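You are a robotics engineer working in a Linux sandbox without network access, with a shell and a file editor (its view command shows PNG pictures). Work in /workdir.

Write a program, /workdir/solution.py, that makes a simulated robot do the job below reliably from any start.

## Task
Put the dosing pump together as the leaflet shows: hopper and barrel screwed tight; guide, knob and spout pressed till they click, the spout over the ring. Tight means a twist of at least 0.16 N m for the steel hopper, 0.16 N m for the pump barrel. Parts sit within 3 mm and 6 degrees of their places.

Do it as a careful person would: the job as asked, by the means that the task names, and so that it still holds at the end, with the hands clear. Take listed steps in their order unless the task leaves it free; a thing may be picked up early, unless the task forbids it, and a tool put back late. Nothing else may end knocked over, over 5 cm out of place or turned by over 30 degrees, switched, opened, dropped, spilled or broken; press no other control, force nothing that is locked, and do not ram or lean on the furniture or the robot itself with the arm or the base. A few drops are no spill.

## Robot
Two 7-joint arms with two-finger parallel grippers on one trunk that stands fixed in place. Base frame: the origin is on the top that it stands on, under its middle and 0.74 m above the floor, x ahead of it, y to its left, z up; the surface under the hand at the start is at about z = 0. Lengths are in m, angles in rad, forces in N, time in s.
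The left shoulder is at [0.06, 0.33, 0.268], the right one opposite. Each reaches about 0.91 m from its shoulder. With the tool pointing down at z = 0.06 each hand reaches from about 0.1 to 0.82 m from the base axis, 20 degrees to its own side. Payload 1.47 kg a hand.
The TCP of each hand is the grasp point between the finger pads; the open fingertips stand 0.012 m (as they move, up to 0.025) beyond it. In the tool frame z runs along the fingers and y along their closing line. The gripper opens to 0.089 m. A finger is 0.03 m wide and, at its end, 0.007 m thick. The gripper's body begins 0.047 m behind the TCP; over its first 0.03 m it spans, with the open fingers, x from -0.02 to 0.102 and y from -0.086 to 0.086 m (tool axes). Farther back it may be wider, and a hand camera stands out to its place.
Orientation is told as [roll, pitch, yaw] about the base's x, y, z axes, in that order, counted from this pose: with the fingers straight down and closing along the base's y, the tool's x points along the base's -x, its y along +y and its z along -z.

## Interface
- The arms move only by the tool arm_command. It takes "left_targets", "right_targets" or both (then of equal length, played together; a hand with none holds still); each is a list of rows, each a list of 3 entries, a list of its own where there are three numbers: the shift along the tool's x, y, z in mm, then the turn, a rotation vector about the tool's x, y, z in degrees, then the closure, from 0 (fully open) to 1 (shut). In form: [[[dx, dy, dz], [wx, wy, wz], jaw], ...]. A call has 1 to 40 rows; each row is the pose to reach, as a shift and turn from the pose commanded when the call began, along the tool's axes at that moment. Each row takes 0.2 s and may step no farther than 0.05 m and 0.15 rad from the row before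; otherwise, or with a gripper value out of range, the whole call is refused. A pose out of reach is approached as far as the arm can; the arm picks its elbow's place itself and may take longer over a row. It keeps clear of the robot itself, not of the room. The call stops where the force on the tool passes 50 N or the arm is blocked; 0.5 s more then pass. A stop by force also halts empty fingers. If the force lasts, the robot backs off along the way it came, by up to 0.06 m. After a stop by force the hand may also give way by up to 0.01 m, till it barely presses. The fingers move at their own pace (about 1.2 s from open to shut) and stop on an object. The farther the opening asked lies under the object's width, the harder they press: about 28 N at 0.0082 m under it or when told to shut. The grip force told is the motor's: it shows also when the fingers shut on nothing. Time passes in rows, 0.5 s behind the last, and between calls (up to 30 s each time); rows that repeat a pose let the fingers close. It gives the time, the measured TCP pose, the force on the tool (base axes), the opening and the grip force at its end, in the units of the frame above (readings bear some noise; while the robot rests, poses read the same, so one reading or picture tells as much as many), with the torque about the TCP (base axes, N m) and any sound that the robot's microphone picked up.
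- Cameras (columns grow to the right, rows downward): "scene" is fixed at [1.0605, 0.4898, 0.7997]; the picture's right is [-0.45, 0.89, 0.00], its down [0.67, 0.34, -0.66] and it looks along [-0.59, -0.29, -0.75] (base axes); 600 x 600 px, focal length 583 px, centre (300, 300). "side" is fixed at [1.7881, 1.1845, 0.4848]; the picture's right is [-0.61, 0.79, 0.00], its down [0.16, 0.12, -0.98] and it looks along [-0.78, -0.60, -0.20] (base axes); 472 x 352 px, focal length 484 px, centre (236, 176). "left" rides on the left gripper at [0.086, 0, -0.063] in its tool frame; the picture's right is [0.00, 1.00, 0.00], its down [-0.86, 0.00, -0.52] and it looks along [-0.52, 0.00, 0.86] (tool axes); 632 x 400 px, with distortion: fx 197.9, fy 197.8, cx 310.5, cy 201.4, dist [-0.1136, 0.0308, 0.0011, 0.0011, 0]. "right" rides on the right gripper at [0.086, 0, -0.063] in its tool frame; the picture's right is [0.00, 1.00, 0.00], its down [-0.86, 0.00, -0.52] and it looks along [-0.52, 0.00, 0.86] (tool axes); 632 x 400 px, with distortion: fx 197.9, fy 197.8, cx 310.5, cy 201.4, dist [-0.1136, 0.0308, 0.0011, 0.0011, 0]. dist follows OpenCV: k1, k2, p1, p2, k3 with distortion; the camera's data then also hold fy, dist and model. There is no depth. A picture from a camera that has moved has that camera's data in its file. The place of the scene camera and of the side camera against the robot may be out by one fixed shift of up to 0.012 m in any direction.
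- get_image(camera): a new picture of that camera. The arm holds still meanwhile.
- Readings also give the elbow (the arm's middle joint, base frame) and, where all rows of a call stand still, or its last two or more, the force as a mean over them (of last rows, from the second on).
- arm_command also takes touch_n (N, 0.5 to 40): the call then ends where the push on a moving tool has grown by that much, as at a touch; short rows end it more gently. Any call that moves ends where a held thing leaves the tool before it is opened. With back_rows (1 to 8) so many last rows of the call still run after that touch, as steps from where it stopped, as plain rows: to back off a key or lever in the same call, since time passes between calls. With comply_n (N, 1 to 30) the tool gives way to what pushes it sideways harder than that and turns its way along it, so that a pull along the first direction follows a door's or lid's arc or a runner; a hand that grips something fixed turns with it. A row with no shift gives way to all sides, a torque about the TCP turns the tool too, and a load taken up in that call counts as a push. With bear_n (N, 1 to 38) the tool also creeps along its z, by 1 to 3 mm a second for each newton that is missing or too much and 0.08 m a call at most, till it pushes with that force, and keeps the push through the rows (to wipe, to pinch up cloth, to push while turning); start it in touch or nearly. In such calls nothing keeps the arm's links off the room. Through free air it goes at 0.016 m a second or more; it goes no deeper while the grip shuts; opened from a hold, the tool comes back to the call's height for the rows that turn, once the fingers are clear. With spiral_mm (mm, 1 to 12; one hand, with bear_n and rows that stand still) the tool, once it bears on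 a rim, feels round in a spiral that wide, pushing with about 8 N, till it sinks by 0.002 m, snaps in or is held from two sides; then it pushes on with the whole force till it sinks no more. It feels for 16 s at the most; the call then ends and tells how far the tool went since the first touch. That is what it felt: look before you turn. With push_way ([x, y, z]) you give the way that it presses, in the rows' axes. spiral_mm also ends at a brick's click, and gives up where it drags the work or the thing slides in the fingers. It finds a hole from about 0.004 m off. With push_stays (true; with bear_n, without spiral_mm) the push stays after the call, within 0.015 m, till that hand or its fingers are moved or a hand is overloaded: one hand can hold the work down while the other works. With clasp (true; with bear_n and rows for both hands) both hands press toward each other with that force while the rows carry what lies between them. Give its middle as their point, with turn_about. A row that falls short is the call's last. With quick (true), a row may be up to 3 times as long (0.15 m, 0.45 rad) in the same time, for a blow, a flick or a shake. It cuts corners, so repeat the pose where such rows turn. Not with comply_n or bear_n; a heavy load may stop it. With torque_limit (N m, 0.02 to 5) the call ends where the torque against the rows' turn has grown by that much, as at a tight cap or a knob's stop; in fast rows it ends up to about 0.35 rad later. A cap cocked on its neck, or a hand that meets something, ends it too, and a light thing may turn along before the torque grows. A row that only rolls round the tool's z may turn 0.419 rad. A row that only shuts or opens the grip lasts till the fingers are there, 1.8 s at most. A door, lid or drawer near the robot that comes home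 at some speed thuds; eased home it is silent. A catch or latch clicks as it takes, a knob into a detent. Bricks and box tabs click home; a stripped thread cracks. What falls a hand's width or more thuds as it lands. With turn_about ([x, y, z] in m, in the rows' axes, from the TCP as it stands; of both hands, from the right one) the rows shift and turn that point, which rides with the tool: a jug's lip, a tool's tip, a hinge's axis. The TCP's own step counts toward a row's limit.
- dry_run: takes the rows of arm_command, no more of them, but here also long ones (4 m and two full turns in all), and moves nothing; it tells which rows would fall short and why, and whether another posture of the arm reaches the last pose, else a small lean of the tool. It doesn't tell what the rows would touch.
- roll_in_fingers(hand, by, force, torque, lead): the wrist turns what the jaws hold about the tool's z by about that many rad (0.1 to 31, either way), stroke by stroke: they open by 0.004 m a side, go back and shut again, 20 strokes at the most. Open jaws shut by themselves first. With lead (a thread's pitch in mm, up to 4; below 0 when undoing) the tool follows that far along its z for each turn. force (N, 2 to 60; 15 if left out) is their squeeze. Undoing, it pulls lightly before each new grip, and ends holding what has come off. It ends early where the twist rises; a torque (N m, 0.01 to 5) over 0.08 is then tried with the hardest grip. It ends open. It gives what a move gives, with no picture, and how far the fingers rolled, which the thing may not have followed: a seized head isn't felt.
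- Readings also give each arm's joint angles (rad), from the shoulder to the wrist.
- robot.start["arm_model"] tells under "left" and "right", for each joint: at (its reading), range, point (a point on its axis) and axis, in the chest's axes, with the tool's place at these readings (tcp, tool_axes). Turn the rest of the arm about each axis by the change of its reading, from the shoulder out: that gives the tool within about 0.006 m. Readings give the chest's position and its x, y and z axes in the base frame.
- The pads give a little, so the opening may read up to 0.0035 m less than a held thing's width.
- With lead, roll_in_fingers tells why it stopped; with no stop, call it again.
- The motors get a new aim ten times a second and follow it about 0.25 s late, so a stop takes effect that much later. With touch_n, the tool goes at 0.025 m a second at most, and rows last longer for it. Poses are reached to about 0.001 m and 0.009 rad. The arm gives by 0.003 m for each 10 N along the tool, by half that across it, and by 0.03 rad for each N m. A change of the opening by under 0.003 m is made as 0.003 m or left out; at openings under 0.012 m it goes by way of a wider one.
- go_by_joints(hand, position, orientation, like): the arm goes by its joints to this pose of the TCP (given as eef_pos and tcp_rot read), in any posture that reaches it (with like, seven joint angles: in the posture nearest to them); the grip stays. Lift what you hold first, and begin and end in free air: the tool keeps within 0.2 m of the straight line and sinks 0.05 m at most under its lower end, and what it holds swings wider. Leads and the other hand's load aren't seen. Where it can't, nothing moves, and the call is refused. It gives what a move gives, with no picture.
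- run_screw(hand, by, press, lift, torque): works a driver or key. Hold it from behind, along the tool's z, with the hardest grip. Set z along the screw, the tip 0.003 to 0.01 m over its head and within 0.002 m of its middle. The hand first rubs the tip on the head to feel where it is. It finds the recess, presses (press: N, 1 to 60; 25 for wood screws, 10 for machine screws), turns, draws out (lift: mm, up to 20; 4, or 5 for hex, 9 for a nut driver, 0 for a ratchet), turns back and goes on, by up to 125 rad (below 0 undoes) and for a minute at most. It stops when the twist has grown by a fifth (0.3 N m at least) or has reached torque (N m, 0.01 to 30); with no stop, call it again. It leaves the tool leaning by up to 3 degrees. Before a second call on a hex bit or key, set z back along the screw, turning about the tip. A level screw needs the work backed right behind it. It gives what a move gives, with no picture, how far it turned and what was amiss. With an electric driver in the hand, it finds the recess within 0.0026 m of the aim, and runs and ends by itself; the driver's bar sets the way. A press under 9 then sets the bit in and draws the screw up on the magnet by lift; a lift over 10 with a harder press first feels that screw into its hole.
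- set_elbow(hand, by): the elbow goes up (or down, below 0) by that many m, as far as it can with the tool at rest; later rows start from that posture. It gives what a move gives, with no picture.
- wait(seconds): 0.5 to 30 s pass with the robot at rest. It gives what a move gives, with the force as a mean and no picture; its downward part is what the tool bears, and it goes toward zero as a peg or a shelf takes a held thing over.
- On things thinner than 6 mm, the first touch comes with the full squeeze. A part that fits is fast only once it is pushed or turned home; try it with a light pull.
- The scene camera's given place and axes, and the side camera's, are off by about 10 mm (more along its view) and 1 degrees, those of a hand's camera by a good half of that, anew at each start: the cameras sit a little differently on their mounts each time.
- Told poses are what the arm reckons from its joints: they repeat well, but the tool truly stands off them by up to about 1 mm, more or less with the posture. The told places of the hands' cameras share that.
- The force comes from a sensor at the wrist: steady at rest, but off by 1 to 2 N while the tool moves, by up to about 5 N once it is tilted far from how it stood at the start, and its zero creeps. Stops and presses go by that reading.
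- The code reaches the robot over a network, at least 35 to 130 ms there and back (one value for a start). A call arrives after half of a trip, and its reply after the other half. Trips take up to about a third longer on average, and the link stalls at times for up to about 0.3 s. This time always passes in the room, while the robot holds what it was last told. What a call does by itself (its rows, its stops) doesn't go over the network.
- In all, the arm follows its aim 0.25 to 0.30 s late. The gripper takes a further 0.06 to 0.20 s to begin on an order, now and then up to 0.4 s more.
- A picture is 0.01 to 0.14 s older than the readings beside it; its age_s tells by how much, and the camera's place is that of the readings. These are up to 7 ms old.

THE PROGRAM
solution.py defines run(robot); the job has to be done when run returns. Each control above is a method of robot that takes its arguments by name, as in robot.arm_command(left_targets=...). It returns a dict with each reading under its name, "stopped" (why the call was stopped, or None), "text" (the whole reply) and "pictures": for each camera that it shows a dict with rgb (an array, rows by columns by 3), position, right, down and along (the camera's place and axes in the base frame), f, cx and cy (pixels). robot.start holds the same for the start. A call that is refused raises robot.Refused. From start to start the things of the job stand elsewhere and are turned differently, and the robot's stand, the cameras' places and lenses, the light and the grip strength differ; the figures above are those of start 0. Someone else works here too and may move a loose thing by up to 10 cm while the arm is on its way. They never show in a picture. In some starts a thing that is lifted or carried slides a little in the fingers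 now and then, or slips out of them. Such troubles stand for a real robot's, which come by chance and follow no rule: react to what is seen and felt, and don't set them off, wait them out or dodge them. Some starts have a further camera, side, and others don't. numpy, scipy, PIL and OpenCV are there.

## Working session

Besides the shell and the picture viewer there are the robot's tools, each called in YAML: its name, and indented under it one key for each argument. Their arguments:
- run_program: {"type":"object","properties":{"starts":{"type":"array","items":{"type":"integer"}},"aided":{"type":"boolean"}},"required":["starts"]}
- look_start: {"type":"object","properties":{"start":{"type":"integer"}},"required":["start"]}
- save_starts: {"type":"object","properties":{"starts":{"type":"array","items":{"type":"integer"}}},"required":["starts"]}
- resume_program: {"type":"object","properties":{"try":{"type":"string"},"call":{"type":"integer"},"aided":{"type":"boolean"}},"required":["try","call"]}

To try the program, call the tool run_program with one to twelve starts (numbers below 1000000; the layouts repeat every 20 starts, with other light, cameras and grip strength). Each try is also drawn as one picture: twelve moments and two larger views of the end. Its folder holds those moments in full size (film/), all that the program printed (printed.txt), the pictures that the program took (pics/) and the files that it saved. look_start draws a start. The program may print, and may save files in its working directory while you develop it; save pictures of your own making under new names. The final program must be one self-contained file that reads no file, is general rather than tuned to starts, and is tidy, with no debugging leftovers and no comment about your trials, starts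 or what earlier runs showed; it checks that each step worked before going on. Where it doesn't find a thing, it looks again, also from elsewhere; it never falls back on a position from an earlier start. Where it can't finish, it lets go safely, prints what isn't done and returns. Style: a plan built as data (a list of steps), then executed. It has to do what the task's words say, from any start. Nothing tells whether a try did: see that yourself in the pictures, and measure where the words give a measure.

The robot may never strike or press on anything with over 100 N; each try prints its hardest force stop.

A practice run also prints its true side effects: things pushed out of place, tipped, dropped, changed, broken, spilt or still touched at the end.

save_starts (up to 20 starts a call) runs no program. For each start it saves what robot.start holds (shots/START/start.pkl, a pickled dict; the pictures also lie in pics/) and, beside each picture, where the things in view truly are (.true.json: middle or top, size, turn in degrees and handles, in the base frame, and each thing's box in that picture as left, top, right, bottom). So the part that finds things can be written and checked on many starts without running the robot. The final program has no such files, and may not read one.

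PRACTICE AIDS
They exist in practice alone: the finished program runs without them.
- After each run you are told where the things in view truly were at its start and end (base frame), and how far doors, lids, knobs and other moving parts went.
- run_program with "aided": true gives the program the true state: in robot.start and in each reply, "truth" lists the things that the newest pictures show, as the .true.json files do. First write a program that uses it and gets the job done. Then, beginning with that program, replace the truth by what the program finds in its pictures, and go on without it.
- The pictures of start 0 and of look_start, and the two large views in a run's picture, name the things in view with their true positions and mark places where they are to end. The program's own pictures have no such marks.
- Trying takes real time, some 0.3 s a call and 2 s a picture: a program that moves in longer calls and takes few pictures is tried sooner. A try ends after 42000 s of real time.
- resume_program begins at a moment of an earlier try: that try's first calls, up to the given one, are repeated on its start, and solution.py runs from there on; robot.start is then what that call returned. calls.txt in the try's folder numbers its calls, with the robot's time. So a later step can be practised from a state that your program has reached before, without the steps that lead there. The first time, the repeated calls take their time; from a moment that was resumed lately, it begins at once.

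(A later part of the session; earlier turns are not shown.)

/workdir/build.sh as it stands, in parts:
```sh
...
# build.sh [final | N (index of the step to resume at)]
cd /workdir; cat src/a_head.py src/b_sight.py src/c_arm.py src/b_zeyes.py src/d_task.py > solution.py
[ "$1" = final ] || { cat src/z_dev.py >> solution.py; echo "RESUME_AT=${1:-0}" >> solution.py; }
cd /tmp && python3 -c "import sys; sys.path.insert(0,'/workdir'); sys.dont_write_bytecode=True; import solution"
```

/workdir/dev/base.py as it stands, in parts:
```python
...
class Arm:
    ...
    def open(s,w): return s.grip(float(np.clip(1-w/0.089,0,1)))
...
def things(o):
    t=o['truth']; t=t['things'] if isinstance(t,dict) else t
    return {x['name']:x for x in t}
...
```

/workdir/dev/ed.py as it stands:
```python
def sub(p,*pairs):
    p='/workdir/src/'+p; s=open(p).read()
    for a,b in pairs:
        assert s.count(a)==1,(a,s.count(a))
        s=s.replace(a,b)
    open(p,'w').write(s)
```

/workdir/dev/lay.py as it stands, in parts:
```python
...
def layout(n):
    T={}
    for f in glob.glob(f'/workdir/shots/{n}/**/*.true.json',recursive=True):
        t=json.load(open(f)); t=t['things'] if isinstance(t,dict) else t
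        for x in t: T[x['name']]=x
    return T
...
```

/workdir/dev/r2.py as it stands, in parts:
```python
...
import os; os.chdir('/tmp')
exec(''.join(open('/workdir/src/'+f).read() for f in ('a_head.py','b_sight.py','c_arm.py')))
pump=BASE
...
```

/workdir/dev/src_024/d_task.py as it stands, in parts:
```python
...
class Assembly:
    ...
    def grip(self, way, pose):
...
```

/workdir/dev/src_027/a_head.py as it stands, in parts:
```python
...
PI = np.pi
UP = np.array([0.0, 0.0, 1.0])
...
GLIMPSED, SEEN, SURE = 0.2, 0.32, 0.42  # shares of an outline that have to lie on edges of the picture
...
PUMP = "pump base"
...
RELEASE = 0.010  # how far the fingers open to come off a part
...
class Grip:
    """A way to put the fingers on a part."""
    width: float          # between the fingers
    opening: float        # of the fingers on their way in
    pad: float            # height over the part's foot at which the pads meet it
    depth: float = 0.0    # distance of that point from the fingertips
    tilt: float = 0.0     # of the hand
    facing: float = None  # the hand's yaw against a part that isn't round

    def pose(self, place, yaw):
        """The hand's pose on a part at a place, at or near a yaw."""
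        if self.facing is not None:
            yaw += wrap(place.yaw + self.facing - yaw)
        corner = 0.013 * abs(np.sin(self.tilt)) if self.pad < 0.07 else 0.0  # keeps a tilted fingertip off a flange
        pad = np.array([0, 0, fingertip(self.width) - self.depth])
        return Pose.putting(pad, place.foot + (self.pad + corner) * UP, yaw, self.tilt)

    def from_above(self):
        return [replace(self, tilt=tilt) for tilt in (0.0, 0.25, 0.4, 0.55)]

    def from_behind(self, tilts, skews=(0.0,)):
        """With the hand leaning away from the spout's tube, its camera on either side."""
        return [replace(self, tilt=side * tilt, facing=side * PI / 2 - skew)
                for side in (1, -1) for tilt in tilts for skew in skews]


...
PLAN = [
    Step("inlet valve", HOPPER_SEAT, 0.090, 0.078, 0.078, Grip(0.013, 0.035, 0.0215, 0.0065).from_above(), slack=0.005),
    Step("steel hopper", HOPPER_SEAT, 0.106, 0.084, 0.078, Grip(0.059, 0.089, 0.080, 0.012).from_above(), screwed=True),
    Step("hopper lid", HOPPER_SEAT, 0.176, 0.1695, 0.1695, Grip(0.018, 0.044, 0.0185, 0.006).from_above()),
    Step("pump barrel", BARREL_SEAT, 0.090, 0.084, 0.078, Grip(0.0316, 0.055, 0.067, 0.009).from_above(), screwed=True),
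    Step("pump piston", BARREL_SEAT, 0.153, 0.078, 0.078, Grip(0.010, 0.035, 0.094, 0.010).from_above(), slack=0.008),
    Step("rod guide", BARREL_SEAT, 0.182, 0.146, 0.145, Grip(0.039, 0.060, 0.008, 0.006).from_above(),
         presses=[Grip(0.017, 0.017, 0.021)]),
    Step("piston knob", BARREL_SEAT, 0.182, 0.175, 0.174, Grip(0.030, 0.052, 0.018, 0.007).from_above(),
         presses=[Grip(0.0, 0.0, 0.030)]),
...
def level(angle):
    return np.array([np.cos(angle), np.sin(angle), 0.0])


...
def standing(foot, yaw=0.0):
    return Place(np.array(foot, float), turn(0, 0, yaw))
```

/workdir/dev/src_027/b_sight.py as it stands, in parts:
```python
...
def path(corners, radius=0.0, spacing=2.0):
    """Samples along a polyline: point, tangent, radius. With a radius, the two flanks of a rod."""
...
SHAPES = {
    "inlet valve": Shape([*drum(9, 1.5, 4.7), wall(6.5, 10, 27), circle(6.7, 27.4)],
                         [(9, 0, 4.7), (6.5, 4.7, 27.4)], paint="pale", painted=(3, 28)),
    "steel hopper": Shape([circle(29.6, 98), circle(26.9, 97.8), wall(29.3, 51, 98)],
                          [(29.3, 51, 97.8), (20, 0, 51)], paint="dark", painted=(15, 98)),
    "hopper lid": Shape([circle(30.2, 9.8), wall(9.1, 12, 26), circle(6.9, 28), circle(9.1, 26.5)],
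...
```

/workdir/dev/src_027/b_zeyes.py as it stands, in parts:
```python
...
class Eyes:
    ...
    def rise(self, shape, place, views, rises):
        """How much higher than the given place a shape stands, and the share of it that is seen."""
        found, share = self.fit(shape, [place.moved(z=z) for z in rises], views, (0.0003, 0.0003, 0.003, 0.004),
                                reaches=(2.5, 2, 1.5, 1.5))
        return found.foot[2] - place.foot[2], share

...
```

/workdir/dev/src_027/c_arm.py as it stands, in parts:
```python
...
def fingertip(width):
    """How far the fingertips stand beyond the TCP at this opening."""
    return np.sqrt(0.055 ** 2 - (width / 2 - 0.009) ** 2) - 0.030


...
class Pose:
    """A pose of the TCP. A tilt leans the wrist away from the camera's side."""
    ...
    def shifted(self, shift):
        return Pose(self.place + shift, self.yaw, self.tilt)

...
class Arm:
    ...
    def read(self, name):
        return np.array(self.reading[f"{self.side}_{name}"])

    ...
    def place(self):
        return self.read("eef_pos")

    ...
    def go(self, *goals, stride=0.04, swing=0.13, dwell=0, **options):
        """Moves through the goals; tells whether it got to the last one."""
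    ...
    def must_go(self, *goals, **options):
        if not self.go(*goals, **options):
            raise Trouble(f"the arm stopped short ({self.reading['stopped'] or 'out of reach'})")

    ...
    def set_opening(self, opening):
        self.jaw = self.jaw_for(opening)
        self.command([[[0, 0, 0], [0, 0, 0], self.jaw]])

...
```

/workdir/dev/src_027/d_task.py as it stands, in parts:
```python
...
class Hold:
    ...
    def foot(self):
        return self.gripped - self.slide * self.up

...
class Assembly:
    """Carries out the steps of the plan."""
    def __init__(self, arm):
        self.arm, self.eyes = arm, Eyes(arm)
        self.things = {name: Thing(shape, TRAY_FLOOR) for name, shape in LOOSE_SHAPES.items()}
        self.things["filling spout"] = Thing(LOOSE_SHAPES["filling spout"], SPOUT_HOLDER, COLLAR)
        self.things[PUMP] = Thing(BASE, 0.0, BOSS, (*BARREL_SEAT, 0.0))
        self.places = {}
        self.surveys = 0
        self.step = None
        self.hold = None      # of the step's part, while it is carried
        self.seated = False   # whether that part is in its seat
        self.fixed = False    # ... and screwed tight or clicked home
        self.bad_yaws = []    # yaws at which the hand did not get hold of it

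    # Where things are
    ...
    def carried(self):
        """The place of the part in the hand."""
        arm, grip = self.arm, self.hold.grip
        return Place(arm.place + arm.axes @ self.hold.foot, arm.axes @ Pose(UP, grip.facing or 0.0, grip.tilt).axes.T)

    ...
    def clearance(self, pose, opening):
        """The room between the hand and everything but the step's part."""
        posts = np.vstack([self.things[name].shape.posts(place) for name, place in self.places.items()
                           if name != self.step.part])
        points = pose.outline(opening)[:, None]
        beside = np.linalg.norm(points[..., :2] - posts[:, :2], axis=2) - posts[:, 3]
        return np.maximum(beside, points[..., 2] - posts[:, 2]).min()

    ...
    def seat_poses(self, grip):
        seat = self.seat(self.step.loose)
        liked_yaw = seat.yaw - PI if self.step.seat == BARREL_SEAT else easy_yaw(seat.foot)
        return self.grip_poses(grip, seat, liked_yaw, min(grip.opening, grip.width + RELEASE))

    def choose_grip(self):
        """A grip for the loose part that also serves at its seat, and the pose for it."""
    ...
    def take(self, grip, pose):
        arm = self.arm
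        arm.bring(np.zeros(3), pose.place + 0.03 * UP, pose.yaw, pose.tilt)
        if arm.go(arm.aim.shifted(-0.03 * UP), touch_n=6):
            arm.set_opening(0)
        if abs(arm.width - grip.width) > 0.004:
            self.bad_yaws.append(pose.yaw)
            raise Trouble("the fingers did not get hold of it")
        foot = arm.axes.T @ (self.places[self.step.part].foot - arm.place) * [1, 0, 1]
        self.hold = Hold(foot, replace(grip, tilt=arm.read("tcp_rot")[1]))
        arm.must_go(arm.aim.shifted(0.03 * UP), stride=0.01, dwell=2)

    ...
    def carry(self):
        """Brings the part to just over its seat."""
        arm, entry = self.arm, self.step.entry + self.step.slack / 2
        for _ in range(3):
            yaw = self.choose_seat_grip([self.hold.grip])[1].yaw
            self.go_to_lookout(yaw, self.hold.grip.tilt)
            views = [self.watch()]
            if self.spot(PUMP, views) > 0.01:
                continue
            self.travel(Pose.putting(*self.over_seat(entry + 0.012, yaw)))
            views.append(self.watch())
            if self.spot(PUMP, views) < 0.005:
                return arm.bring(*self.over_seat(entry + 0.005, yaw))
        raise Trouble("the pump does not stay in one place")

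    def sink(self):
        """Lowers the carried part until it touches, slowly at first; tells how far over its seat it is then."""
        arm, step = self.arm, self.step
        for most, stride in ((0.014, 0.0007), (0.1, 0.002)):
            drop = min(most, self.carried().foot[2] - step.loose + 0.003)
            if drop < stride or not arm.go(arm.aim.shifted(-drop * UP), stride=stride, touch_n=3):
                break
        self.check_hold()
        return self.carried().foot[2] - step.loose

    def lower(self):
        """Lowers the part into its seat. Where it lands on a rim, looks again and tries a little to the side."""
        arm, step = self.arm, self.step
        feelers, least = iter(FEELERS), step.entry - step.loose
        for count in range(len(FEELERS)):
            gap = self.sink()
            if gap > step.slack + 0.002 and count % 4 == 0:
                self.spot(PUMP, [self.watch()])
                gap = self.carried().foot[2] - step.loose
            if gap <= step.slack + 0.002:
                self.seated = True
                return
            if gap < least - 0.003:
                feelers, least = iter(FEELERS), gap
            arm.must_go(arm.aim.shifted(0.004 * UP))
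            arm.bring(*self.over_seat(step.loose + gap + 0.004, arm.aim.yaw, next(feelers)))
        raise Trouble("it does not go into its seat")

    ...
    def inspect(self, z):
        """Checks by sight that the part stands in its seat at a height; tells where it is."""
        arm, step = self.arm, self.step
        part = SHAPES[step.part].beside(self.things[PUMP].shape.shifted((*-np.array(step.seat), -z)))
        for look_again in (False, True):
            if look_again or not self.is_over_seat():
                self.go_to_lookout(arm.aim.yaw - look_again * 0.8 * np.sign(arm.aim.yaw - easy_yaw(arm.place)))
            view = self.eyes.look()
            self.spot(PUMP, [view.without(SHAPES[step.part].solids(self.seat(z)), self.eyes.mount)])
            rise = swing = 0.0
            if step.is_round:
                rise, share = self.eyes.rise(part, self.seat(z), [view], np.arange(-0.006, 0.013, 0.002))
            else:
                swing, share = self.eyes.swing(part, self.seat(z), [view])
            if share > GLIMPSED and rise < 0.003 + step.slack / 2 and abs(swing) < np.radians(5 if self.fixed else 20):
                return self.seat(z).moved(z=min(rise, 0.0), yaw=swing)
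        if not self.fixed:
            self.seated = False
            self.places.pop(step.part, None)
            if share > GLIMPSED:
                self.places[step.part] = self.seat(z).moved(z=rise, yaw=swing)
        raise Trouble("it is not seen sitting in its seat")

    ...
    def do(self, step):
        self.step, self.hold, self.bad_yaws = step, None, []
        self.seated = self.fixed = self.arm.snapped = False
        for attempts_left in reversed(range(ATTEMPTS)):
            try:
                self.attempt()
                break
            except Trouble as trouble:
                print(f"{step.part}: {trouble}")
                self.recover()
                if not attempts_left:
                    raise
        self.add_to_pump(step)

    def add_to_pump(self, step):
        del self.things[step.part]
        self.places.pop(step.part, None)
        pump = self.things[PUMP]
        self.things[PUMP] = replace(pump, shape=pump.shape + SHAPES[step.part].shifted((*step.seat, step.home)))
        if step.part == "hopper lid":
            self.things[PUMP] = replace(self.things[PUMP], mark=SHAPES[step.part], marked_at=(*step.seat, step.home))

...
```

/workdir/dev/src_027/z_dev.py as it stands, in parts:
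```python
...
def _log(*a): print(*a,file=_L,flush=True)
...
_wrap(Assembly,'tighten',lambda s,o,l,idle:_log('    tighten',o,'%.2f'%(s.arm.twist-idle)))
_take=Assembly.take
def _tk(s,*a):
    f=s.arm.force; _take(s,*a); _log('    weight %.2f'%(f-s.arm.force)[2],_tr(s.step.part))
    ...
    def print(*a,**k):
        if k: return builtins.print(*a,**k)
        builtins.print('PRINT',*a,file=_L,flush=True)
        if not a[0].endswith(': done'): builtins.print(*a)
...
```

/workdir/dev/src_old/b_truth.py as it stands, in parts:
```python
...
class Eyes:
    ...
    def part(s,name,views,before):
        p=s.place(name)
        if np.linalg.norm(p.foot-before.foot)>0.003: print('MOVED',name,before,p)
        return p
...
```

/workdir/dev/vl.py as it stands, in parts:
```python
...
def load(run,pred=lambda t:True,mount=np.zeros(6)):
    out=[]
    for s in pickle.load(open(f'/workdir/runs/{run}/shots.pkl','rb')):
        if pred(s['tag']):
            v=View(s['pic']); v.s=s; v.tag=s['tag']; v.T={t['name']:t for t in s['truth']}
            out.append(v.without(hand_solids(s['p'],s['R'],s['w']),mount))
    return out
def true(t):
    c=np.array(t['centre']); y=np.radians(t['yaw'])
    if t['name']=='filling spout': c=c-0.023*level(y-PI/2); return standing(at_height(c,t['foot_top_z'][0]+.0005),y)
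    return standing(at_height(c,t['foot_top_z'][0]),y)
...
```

View /workdir/view/valve25.png

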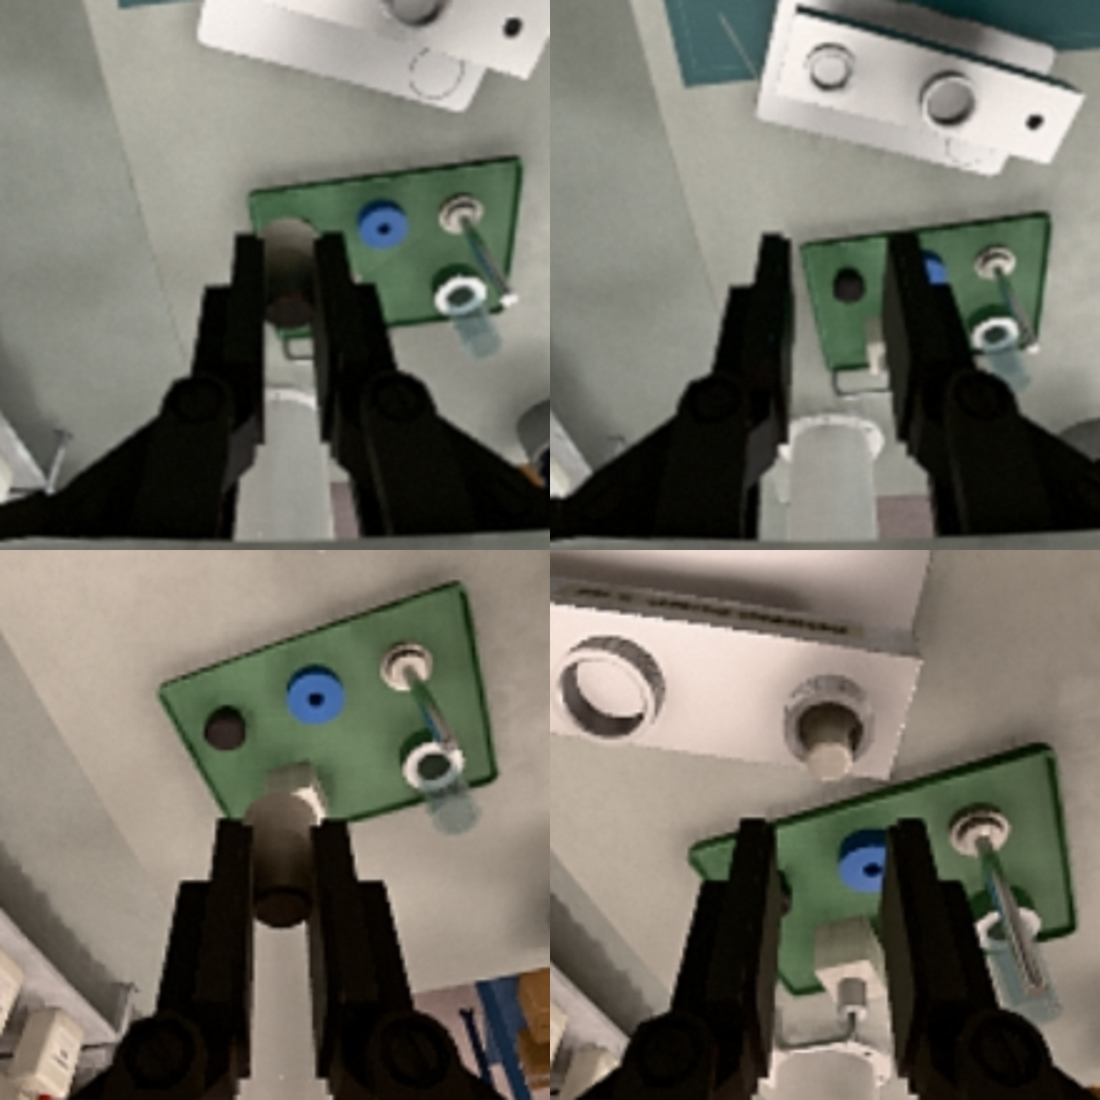

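```bash
cd /workdir; for d in runs/024_* runs/027_* runs/028_*; do [ -f $d/log.txt ] || continue; echo -n "${d#runs/} "; awk '/attempt/{p=$4} /inspect/{i=1} /carry|lower|take/{i=0} /rise/{ if(!i && $2<-1.5) printf "%s:%s  ", p,$2} /DOWN (inlet|pump piston|filling)/{gsub(/[\[\],]/,""); if ($6-$10>1.5) printf "%s(gap %.1f) ",p,$6-$10}' $d/log.txt; echo; done
```

```text
024_start1 
024_start11 
024_start14 
024_start2 hopper:-6.2  hopper:-6.0  piston(gap 2.3) 
024_start3 valve(gap 6.7) 
024_start7 hopper:-3.4  hopper:-3.0  lid:-3.1  lid:-2.5  lid:-2.6  lid:-3.1  lid:-3.2  lid:-3.9  knob:-3.3  knob:-3.2  knob:-3.5  
027_start14 valve(gap 2.1) barrel:-2.3  barrel:-2.4  
027_start15 lid:-6.2  lid:-6.6  lid:-7.0  
027_start2 knob:-1.7  knob:-1.8  
027_start3 hopper:-1.6  lid:-1.7  
027_start6 
027_start7 hopper:-2.1  
028_start20 
028_start21 barrel:-2.8  barrel:-2.5  piston(gap 3.3) 
028_start24 
028_start25 hopper:-3.6  hopper:-3.2  barrel:-5.3  barrel:-5.5  
028_start28 
028_start30 
028_start31 
```

```bash
cd /workdir; sed -n 30,75p runs/028_start31/log.txt | cut -c1-200; grep -h 'RIM inlet' runs/*/log.txt | cut -c1-150; python3 - <<'P'
import json,glob
f=sorted(glob.glob('/workdir/shots/0/pics/*scene*.true.json')+glob.glob('/workdir/shots/0/*scene*.true.json'))
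print(f)
t=json.load(open(f[0]))
for x in (t['things'] if isinstance(t,dict) else t):
    print({k:v for k,v in x.items() if k not in('box',)})
P
```

```text
     follow 9 [246.0, 261.9, 24.5] y-175.0 share 0.55
     follow 9 [549.0, 169.1, 0.0] y-69.0 share 0.53
    grip tilt 0.0 None swivel 0.00
     follow 1 [717.9, 288.2, 4.0] y-0.0 share 0.56
    spot inlet valve pic 10 moved 0.4 TRUE [718.0, 289.0] y-176.0 t0 z[4.0, 32.0]
     follow 1 [712.1, 287.7, 4.0] y-0.0 share 0.05
     FIND [736.6, 221.0, 4.0] y0.0 share 0.27
PRINT inlet valve: the inlet valve is not where it was
#24 recover 
#25 attempt inlet valve
#25 survey 
     FIND [738.2, 217.1, 4.0] y-0.0 share 0.64
     follow 9 [800.9, 173.8, 4.0] y0.0 share 0.58
     follow 9 [798.8, 279.1, 4.0] y-0.0 share 0.55
     follow 9 [250.3, 156.7, 4.0] y-0.0 share 0.48
     follow 9 [330.0, 163.7, 4.0] y-0.0 share 0.56
     follow 9 [326.4, 228.8, 4.0] y-0.0 share 0.72
     follow 9 [320.6, 295.5, 4.0] y0.0 share 0.60
     follow 9 [246.3, 261.8, 24.5] y-174.6 share 0.57
     follow 9 [549.0, 169.1, 0.0] y-68.9 share 0.53
    grip tilt 0.0 None swivel 2.20
     follow 1 [738.0, 216.8, 4.0] y-0.0 share 0.64
    spot inlet valve pic 21 moved 0.3 TRUE [738.0, 217.0] y-137.0 t0 z[4.0, 32.0]
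     follow 1 [738.4, 216.5, 4.0] y-0.0 share 0.56
     follow 2 [738.2, 216.7, 4.0] y-0.0 share 0.61
    spot inlet valve pic 22 moved 0.3 TRUE [738.0, 217.0] y-137.0 t0 z[4.0, 32.0]
#49 take 
   #52 t113 touch_=6 p [738.6, 216.3, 44.4] rot [0.0, 0.0, -1.1] F [0.2, -0.2, 0.2] Tz 0.01 w34.6   
    weight 0.10 TRUE [738.0, 217.0] y-137.0 t0 z[34.0, 62.0]
#54 carry 
     follow 1 [548.8, 169.2, 0.0] y-69.1 share 0.43
    spot pump base pic 23 moved 0.4 TRUE [549.0, 169.0] y-69.0 t0 z[0.0, 90.0]
     follow 1 [549.0, 168.6, 0.0] y-69.0 share 0.61
     follow 2 [548.9, 168.8, 0.0] y-69.0 share 0.50
    spot pump base pic 24 moved 0.5 TRUE [549.0, 169.0] y-69.0 t0 z[0.0, 90.0]
#62 lower 
   #64 t134 touch_=3 p [545.2, 234.0, 118.0] rot [0.0, 0.0, 2.94] F [0.0, -0.3, 0.3] Tz 0.01 w12.8 foot [545.8, 233.8, 77.6] w 5 (left hand): the force on the too 
    DOWN inlet valve [545.8, 233.8, 77.6] seat [545.4, 233.8, 78.0] TRUE [545.0, 234.0] y95.0 t0 z[78.0, 106.0]
#66 inspect 
     follow 1 [549.2, 168.8, 0.0] y-69.0 share 0.61
    spot pump base pic 25 moved 0.3 TRUE [549.0, 169.0] y-69.0 t0 z[0.0, 90.0]
     rise 1.1 share 0.41 TRUE [545.0, 234.0] y95.0 t0 z[78.0, 106.0]
PRINT inlet valve: done
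#67 attempt steel hopper
    grip tilt 0.25 None swivel 0.00
     follow 1 [800.5, 173.6, 4.0] y0.0 share 0.71
    RIM inlet valve [594.0, 279.2, 86.9] seat [593.9, 279.5, 78.0] TRUE [594.0, 279.0] y177.0 t0 z[87.0, 115.0]
    RIM inlet valve [568.8, 142.4, 87.1] seat [568.1, 141.2, 78.0] TRUE [570.0, 142.0] y153.0 t1 z[87.0, 116.0]
    RIM inlet valve [569.2, 141.3, 88.5] seat [568.9, 140.7, 78.0] TRUE [571.0, 141.0] y153.0 t1 z[89.0, 117.0]
    RIM inlet valve [568.9, 141.8, 88.3] seat [569.1, 140.7, 78.0] TRUE [571.0, 141.0] y153.0 t1 z[88.0, 117.0]
    RIM inlet valve [523.4, 155.4, 87.7] seat [523.2, 155.6, 78.0] TRUE [524.0, 156.0] y155.0 t0 z[88.0, 116.0]
['/workdir/shots/0/pics/000_scene.true.json']
{'name': 'dosing pump base', 'centre': [0.517, 0.175, 0.045], 'size': [0.2, 0.11, 0.09], 'yaw': 13.0, 'tilt': 0, 'foot_top_z': [0.0, 0.09]}
{'name': 'inlet valve', 'centre': [0.754, 0.334, 0.018], 'size': [0.018, 0.018, 0.028], 'yaw': 174.0, 'tilt': 0, 'foot_top_z': [0.004, 0.032]}
{'name': 'pump piston', 'centre': [0.325, 0.17, 0.056], 'size': [0.025, 0.025, 0.104], 'yaw': 180.0, 'tilt': 0, 'foot_top_z': [0.004, 0.108]}
{'name': 'hopper lid', 'centre': [0.832, 0.311, 0.018], 'size': [0.061, 0.061, 0.028], 'yaw': 174.0, 'tilt': 0, 'foot_top_z': [0.004, 0.032]}
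{'name': 'steel hopper', 'centre': [0.816, 0.207, 0.053], 'size': [0.059, 0.059, 0.098], 'yaw': 174.0, 'tilt': 0, 'foot_top_z': [0.004, 0.102]}
{'name': 'pump barrel', 'centre': [0.245, 0.17, 0.042], 'size': [0.044, 0.044, 0.075], 'yaw': 180.0, 'tilt': 0, 'foot_top_z': [0.004, 0.079]}
{'name': 'rod guide', 'centre': [0.327, 0.235, 0.012], 'size': [0.039, 0.039, 0.015], 'yaw': 180.0, 'tilt': 0, 'foot_top_z': [0.004, 0.019]}
{'name': 'piston knob', 'centre': [0.327, 0.302, 0.016], 'size': [0.03, 0.03, 0.024], 'yaw': 180.0, 'tilt': 0, 'foot_top_z': [0.004, 0.028]}
{'name': 'filling spout', 'centre': [0.25, 0.298, 0.052], 'size': [0.019, 0.065, 0.054], 'yaw': 180.0, 'tilt': 1, 'foot_top_z': [0.024, 0.08]}
{'name': 'washed pump tray', 'centre': [0.285, 0.23, 0.02], 'size': [0.17, 0.22, 0.039], 'yaw': 180.0, 'tilt': 0, 'foot_top_z': [0.0, 0.039]}
```

```bash
cd /workdir; cat dev/ed.py
python3 - <<'P'
import sys; sys.path.insert(0,'dev')
from ed import sub
sub('a_head.py',
('''    facing: float = None  # the hand's yaw against a part that isn't round
''','''    facing: float = None  # the hand's yaw against a part that isn't round
    aside: float = 0.0    # how far off the pads' middle the part sits, toward their lower corner
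'''),
('''        corner = 0.013 * abs(np.sin(self.tilt)) if self.pad < 0.07 else 0.0  # keeps a tilted fingertip off a flange
        pad = np.array([0, 0, fingertip(self.width) - self.depth])
''','''        corner = (0.013 - self.aside) * abs(np.sin(self.tilt))  # keeps a tilted fingertip off a flange
        pad = np.array([-self.aside, 0, fingertip(self.width) - self.depth])
'''),
('''    def from_above(self):
        return [replace(self, tilt=tilt) for tilt in (0.0, 0.25, 0.4, 0.55)]
''','''    def from_above(self, aside=0.008):
        return [self] + [replace(self, tilt=tilt, aside=aside) for tilt in (0.25, 0.4, 0.55)]
'''),
("Grip(0.013, 0.035, 0.0215, 0.0065).from_above(), slack=0.005","Grip(0.013, 0.035, 0.018, 0.009).from_above(), slack=0.006"),
("Grip(0.059, 0.089, 0.080, 0.012).from_above()","Grip(0.059, 0.089, 0.076, 0.012).from_above(aside=0.0)"),
("Grip(0.010, 0.035, 0.094, 0.010).from_above(), slack=0.008","Grip(0.010, 0.035, 0.092, 0.012).from_above(), slack=0.012"),
("Grip(0.030, 0.052, 0.018, 0.007)","Grip(0.030, 0.052, 0.018, 0.014)"),
)
P
grep -n 'hopper' src/a_head.py
```

```text
def sub(p,*pairs):
    p='/workdir/src/'+p; s=open(p).read()
    for a,b in pairs:
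        assert s.count(a)==1,(a,s.count(a))
        s=s.replace(a,b)
    open(p,'w').write(s)
100:    Step("steel hopper", HOPPER_SEAT, 0.106, 0.084, 0.078, Grip(0.059, 0.089, 0.076, 0.012).from_above(aside=0.0), screwed=True),
101:    Step("hopper lid", HOPPER_SEAT, 0.176, 0.1695, 0.1695, Grip(0.018, 0.044, 0.0185, 0.006).from_above()),
```

```bash
cd /workdir; python3 - <<'P'
import sys; sys.path.insert(0,'dev')
from ed import sub
sub('a_head.py',
("Grip(0.059, 0.089, 0.076, 0.012).from_above(aside=0.0)","Grip(0.059, 0.089, 0.078, 0.012).from_above()"),
('''    def from_above(self, aside=0.008):
        return [self] + [replace(self, tilt=tilt, aside=aside) for tilt in (0.25, 0.4, 0.55)]
''','''    def from_above(self):
        return [self] + [replace(self, tilt=tilt, aside=0.008) for tilt in (0.25, 0.4, 0.55)]
'''))
P
cat dev/r2.py; cat dev/lay.py
```

```text
import sys; sys.path.insert(0,'/workdir'); sys.dont_write_bytecode=True
import os; os.chdir('/tmp')
exec(''.join(open('/workdir/src/'+f).read() for f in ('a_head.py','b_sight.py','c_arm.py')))
pump=BASE
for st in PLAN[:7]: pump=pump+SHAPES[st.part].shifted((*st.seat,st.home))
def pose(g,place):
    c=.013*abs(np.sin(g.tilt)); y=easy_yaw(place.foot); y+=wrap(place.yaw+g.facing-y)
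    return Pose.putting(np.array([0,0,fingertip(g.width)-g.depth]),place.foot+(g.pad+c)*UP,y,g.tilt)
def room(p,o,base):
    posts=pump.posts(base); pts=p.outline(o)[:,None]
    b=np.linalg.norm(pts[...,:2]-posts[:,:2],axis=2)-posts[:,3]
    return np.maximum(b,pts[...,2]-posts[:,2])
for g in PLAN[7].grips[:12]+PLAN[7].presses[:2]:
    o=[]
    for b,yaw in (((.561,.224),-102),((.549,.169),-69),((.56,.17),-85)):
        base=standing([*b,0],np.radians(yaw)); seat=Place(base.world(np.array([*SPOUT_SEAT,.065])),base.axes)
        p=pose(g,seat); o.append('%.0f'%(1000*p.shifted(.03*UP).leeway))
    r=room(p,g.width+.01,base); r2=room(p,g.width,base)
    pk=['%.0f'%(1000*pose(g,standing([x,y,.0245],np.radians(a))).leeway) for x,y,a in ((.25,.275,180),(.2,.275,180),(.245,.255,188))]
    print('%.2f %.2f'%(g.tilt,PI/2-g.facing),'room(block) %.1f'%(1000*r[:,-5:].min()),'room %.1f %.1f'%(1000*r[:,:-5].min(),1000*r2[:,:-5].min()),'seat leeway',o,'pick',pk)
import json,glob,numpy as np
def layout(n):
    T={}
    for f in glob.glob(f'/workdir/shots/{n}/**/*.true.json',recursive=True):
        t=json.load(open(f)); t=t['things'] if isinstance(t,dict) else t
        for x in t: T[x['name']]=x
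    return T
if __name__=='__main__':
  for n in range(20):
    if n==9: continue
    T=layout(n); s=T['filling spout']; b=T['dosing pump base']; l=T.get('dosing pump leaflet',{})
    y=np.radians(s['yaw']-90); f=np.array(s['centre'][:2])-.023*np.array([np.cos(y),np.sin(y)])
    by=np.radians(b['yaw']); st=np.array(b['centre'][:2])+np.array([[np.cos(by),-np.sin(by)],[np.sin(by),np.cos(by)]])@[.066,.02]
    print(n,'spout',f.round(3),'head',(s['yaw']-90)%360,'r %.3f'%np.hypot(*(f-[.06,.33])),'base',b['yaw'],'seat',st.round(3),'leaflet',l.get('centre'),l.get('yaw'))
```

```bash
cd /workdir; python3 - <<'P'
import sys; sys.path.insert(0,'dev')
from ed import sub
sub('d_task.py',
('''        if arm.go(arm.aim.shifted(-0.03 * UP), touch_n=6):
            arm.set_opening(0)
''','''        if not arm.go(arm.aim.shifted(-0.03 * UP), touch_n=6):
            arm.must_go(arm.aim.shifted(0.001 * UP))
        if arm.place[2] - pose.place[2] < grip.depth / 2 + 0.001:
            arm.set_opening(0)
'''),
('''        arm, entry = self.arm, self.step.entry + self.step.slack / 2
''','''        arm, entry = self.arm, self.step.entry + min(self.step.slack, 0.006)
'''),
('''        for most, stride in ((0.014, 0.0007), (0.1, 0.002)):
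            drop = min(most, self.carried().foot[2] - step.loose + 0.003)
''','''        for most, stride in ((0.014 + step.slack / 2, 0.0007), (0.1, 0.002)):
            drop = min(most, self.carried().foot[2] - step.loose + 0.003)
'''),
('''                self.seated = True
                return
''','''                self.seated = self.felt = True
                return
'''),
('''        self.fixed = False    # ... and screwed tight or clicked home
''','''        self.felt = False     # ... was felt going in there
        self.fixed = False    # ... and is screwed tight or clicked home
'''),
('''            if share > GLIMPSED and rise < 0.003 + step.slack / 2 and abs(swing) < np.radians(5 if self.fixed else 20):
''','''            is_seen = share > (GLIMPSED if self.felt else SEEN) and rise > step.home - z - 0.004
            if is_seen and rise < 0.003 + step.slack / 4 and abs(swing) < np.radians(5 if self.fixed else 20):
'''),
('''            self.seated = False
            self.places.pop(step.part, None)
            if share > GLIMPSED:
''','''            self.seated = self.felt = False
            self.places.pop(step.part, None)
            if is_seen:
'''),
("self.seated = self.fixed = self.arm.snapped = False","self.seated = self.felt = self.fixed = self.arm.snapped = False"),
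)
sub('z_dev.py',
("_take=Assembly.take\n",'''_watch=Assembly.watch
def _w(s):
    if s.step.slack and s.step.is_round and s.arm.width>s.step.width/2:
        lk=s.look; got=[]
        s.look=lambda: got.append(lk()) or got[0]
        o=_watch(s); del s.look
        _log('     (foot %.1f)'%(1000*s.carried().foot[2]))
        s.eyes.rise(SHAPES[s.step.part],s.carried(),[got[0][0]],np.arange(-0.012,0.001,0.002))
        return o
    return _watch(s)
Assembly.watch=_w
_take=Assembly.take
'''))
P
./build.sh 0
cat > dev/r3.py <<'P'
import sys; sys.path.insert(0,'/workdir/dev'); sys.dont_write_bytecode=True
import os; os.chdir('/tmp')
exec(''.join(open('/workdir/src/'+f).read() for f in ('a_head.py','b_sight.py','c_arm.py','b_zeyes.py','d_task.py')))
from lay import layout
class A:
    aim=Pose(np.array([.4,.3,.3]),3.,0.)
    def can_go(s,*a): return True
for n in range(20):
    if n==9: continue
    T=layout(n); j=Assembly(A()); out=[]
    for name,th in j.things.items():
        t=T['dosing pump base' if name==PUMP else name]; c=np.array(t['centre'][:2]); y=np.radians(t['yaw'])
        if 'spout' in name: c=c-.023*level(y-PI/2)[:2]
        j.places[name]=standing([*c,th.z],y)
    for st in PLAN:
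        j.step=st
        try:
            g,p=j.choose_grip(); sp=j.seat_poses(g)[0][1]
            out.append('%s t%.2f L%.0f/%.0f r%.0f'%(st.part.split()[1][:4],g.tilt,1000*p.leeway,1000*sp.leeway,1000*min(j.clearance(p,g.opening),j.clearance(sp,g.width+RELEASE))))
        except Trouble as e: out.append(st.part+' FAIL')
        j.add_to_pump(st)
    print(n,' | '.join(out))
P
python3 dev/r3.py
```

```text
0 valv t0.00 L28/195 r5 | hopp t0.40 L42/118 r47 | lid t0.40 L39/130 r6 | barr t0.00 L21/217 r26 | pist t0.00 L90/211 r5 | guid t0.00 L48/215 r16 | knob t0.00 L33/203 r20 | spou t0.54 L10/191 r4
1 valv t0.00 L68/241 r4 | hopp t0.25 L50/204 r47 | lid t0.25 L47/216 r6 | barr t0.00 L21/227 r26 | pist t0.00 L90/221 r5 | guid t0.00 L48/225 r15 | knob t0.00 L33/213 r20 | spou t-0.54 L28/90 r3
2 valv t0.00 L69/218 r5 | hopp t0.25 L25/226 r47 | lid t0.25 L43/237 r6 | barr t0.00 L21/224 r26 | pist t0.00 L90/231 r5 | guid t0.00 L48/226 r16 | knob t0.00 L33/240 r17 | spou t0.54 L10/60 r4
3 valv t0.00 L49/241 r5 | hopp t0.25 L36/200 r47 | lid t0.25 L29/212 r6 | barr t0.00 L21/231 r26 | pist t0.00 L90/225 r5 | guid t0.00 L48/229 r15 | knob t0.00 L33/217 r20 | spou t0.54 L10/125 r4
4 valv t0.00 L46/218 r4 | hopp t0.25 L20/226 r47 | lid t0.25 L22/237 r6 | barr t0.00 L21/239 r26 | pist t0.00 L90/240 r5 | guid t0.00 L48/241 r16 | knob t0.00 L33/232 r20 | spou t0.54 L10/57 r4
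5 valv t0.00 L43/226 r5 | hopp t0.40 L36/180 r47 | lid t0.25 L18/230 r6 | barr t0.00 L34/224 r30 | pist t0.00 L99/218 r5 | guid t0.00 L53/222 r16 | knob t0.00 L33/210 r20 | spou t-0.46 L18/123 r4
6 valv t0.00 L88/177 r5 | hopp t0.25 L50/220 r47 | lid t0.25 L63/211 r6 | barr t0.00 L39/167 r31 | pist t0.00 L101/162 r5 | guid t0.00 L49/166 r15 | knob t0.00 L24/155 r20 | spou t-0.46 L26/52 r4
7 valv t0.00 L38/170 r4 | hopp t0.40 L48/235 r47 | lid t0.25 L14/203 r6 | barr t0.00 L26/202 r26 | pist t0.00 L96/196 r5 | guid t0.00 L56/200 r15 | knob t0.00 L41/189 r20 | spou t0.54 L13/105 r4
8 valv t0.00 L159/123 r4 | hopp t0.00 L40/147 r47 | lid t0.00 L77/166 r6 | barr t0.25 L19/148 r36 | pist t0.00 L51/211 r5 | guid t0.00 L1/206 r15 | knob t0.25 L22/165 r19 | spou t-0.62 L16/237 r4
10 valv t0.00 L37/203 r4 | hopp t0.40 L47/126 r47 | lid t0.25 L14/178 r6 | barr t0.00 L38/236 r32 | pist t0.00 L102/243 r5 | guid t0.00 L54/238 r15 | knob t0.00 L32/235 r20 | spou t0.46 L22/156 r4
11 valv t0.00 L62/217 r4 | hopp t0.25 L17/227 r47 | lid t0.25 L37/238 r6 | barr t0.00 L32/164 r32 | pist t0.00 L96/159 r5 | guid t0.00 L49/162 r16 | knob t0.00 L27/152 r20 | spou t-0.46 L17/25 r4
12 valv t0.00 L58/191 r5 | hopp t0.25 L25/152 r47 | lid t0.25 L34/166 r6 | barr t0.00 L21/229 r26 | pist t0.00 L90/223 r5 | guid t0.00 L48/227 r16 | knob t0.00 L33/215 r20 | spou t-0.54 L10/79 r4
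13 valv t0.00 L26/197 r4 | hopp t0.40 L28/120 r47 | lid t0.40 L36/131 r6 | barr t0.00 L36/207 r26 | pist t0.00 L104/201 r5 | guid t0.00 L60/205 r15 | knob t0.00 L43/193 r20 | spou t-0.46 L17/102 r4
14 valv t0.00 L82/223 r4 | hopp t0.25 L35/183 r47 | lid t0.25 L57/195 r6 | barr t0.00 L32/201 r30 | pist t0.00 L96/196 r5 | guid t0.00 L49/200 r16 | knob t0.00 L28/188 r20 | spou t-0.46 L16/66 r4
15 valv t0.00 L41/179 r4 | hopp t0.40 L26/102 r47 | lid t0.25 L16/156 r6 | barr t0.00 L21/221 r26 | pist t0.00 L90/228 r5 | guid t0.00 L48/223 r16 | knob t0.00 L33/237 r20 | spou t0.54 L10/151 r4
16 valv t0.00 L60/193 r5 | hopp t0.25 L19/235 r47 | lid t0.25 L35/225 r6 | barr t0.00 L21/198 r26 | pist t0.00 L90/193 r5 | guid t0.00 L48/197 r16 | knob t0.00 L33/185 r20 | spou t0.54 L10/129 r4
17 valv t0.00 L86/242 r4 | hopp t0.40 L47/163 r47 | lid t0.25 L64/213 r6 | barr t0.00 L21/240 r26 | pist t0.00 L90/234 r5 | guid t0.00 L48/238 r16 | knob t0.00 L33/225 r20 | spou t0.54 L10/97 r4
18 valv t0.00 L107/227 r5 | hopp t0.25 L56/187 r47 | lid t0.00 L26/226 r6 | barr t0.00 L21/217 r26 | pist t0.00 L90/223 r5 | guid t0.00 L48/219 r15 | knob t0.00 L33/233 r19 | spou t0.54 L10/45 r4
19 valv t0.00 L84/238 r4 | hopp t0.25 L27/207 r47 | lid t0.25 L58/218 r6 | barr t0.00 L21/218 r26 | pist t0.00 L90/213 r5 | guid t0.00 L48/217 r16 | knob t0.00 L33/204 r20 | spou t0.54 L10/150 r4
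```

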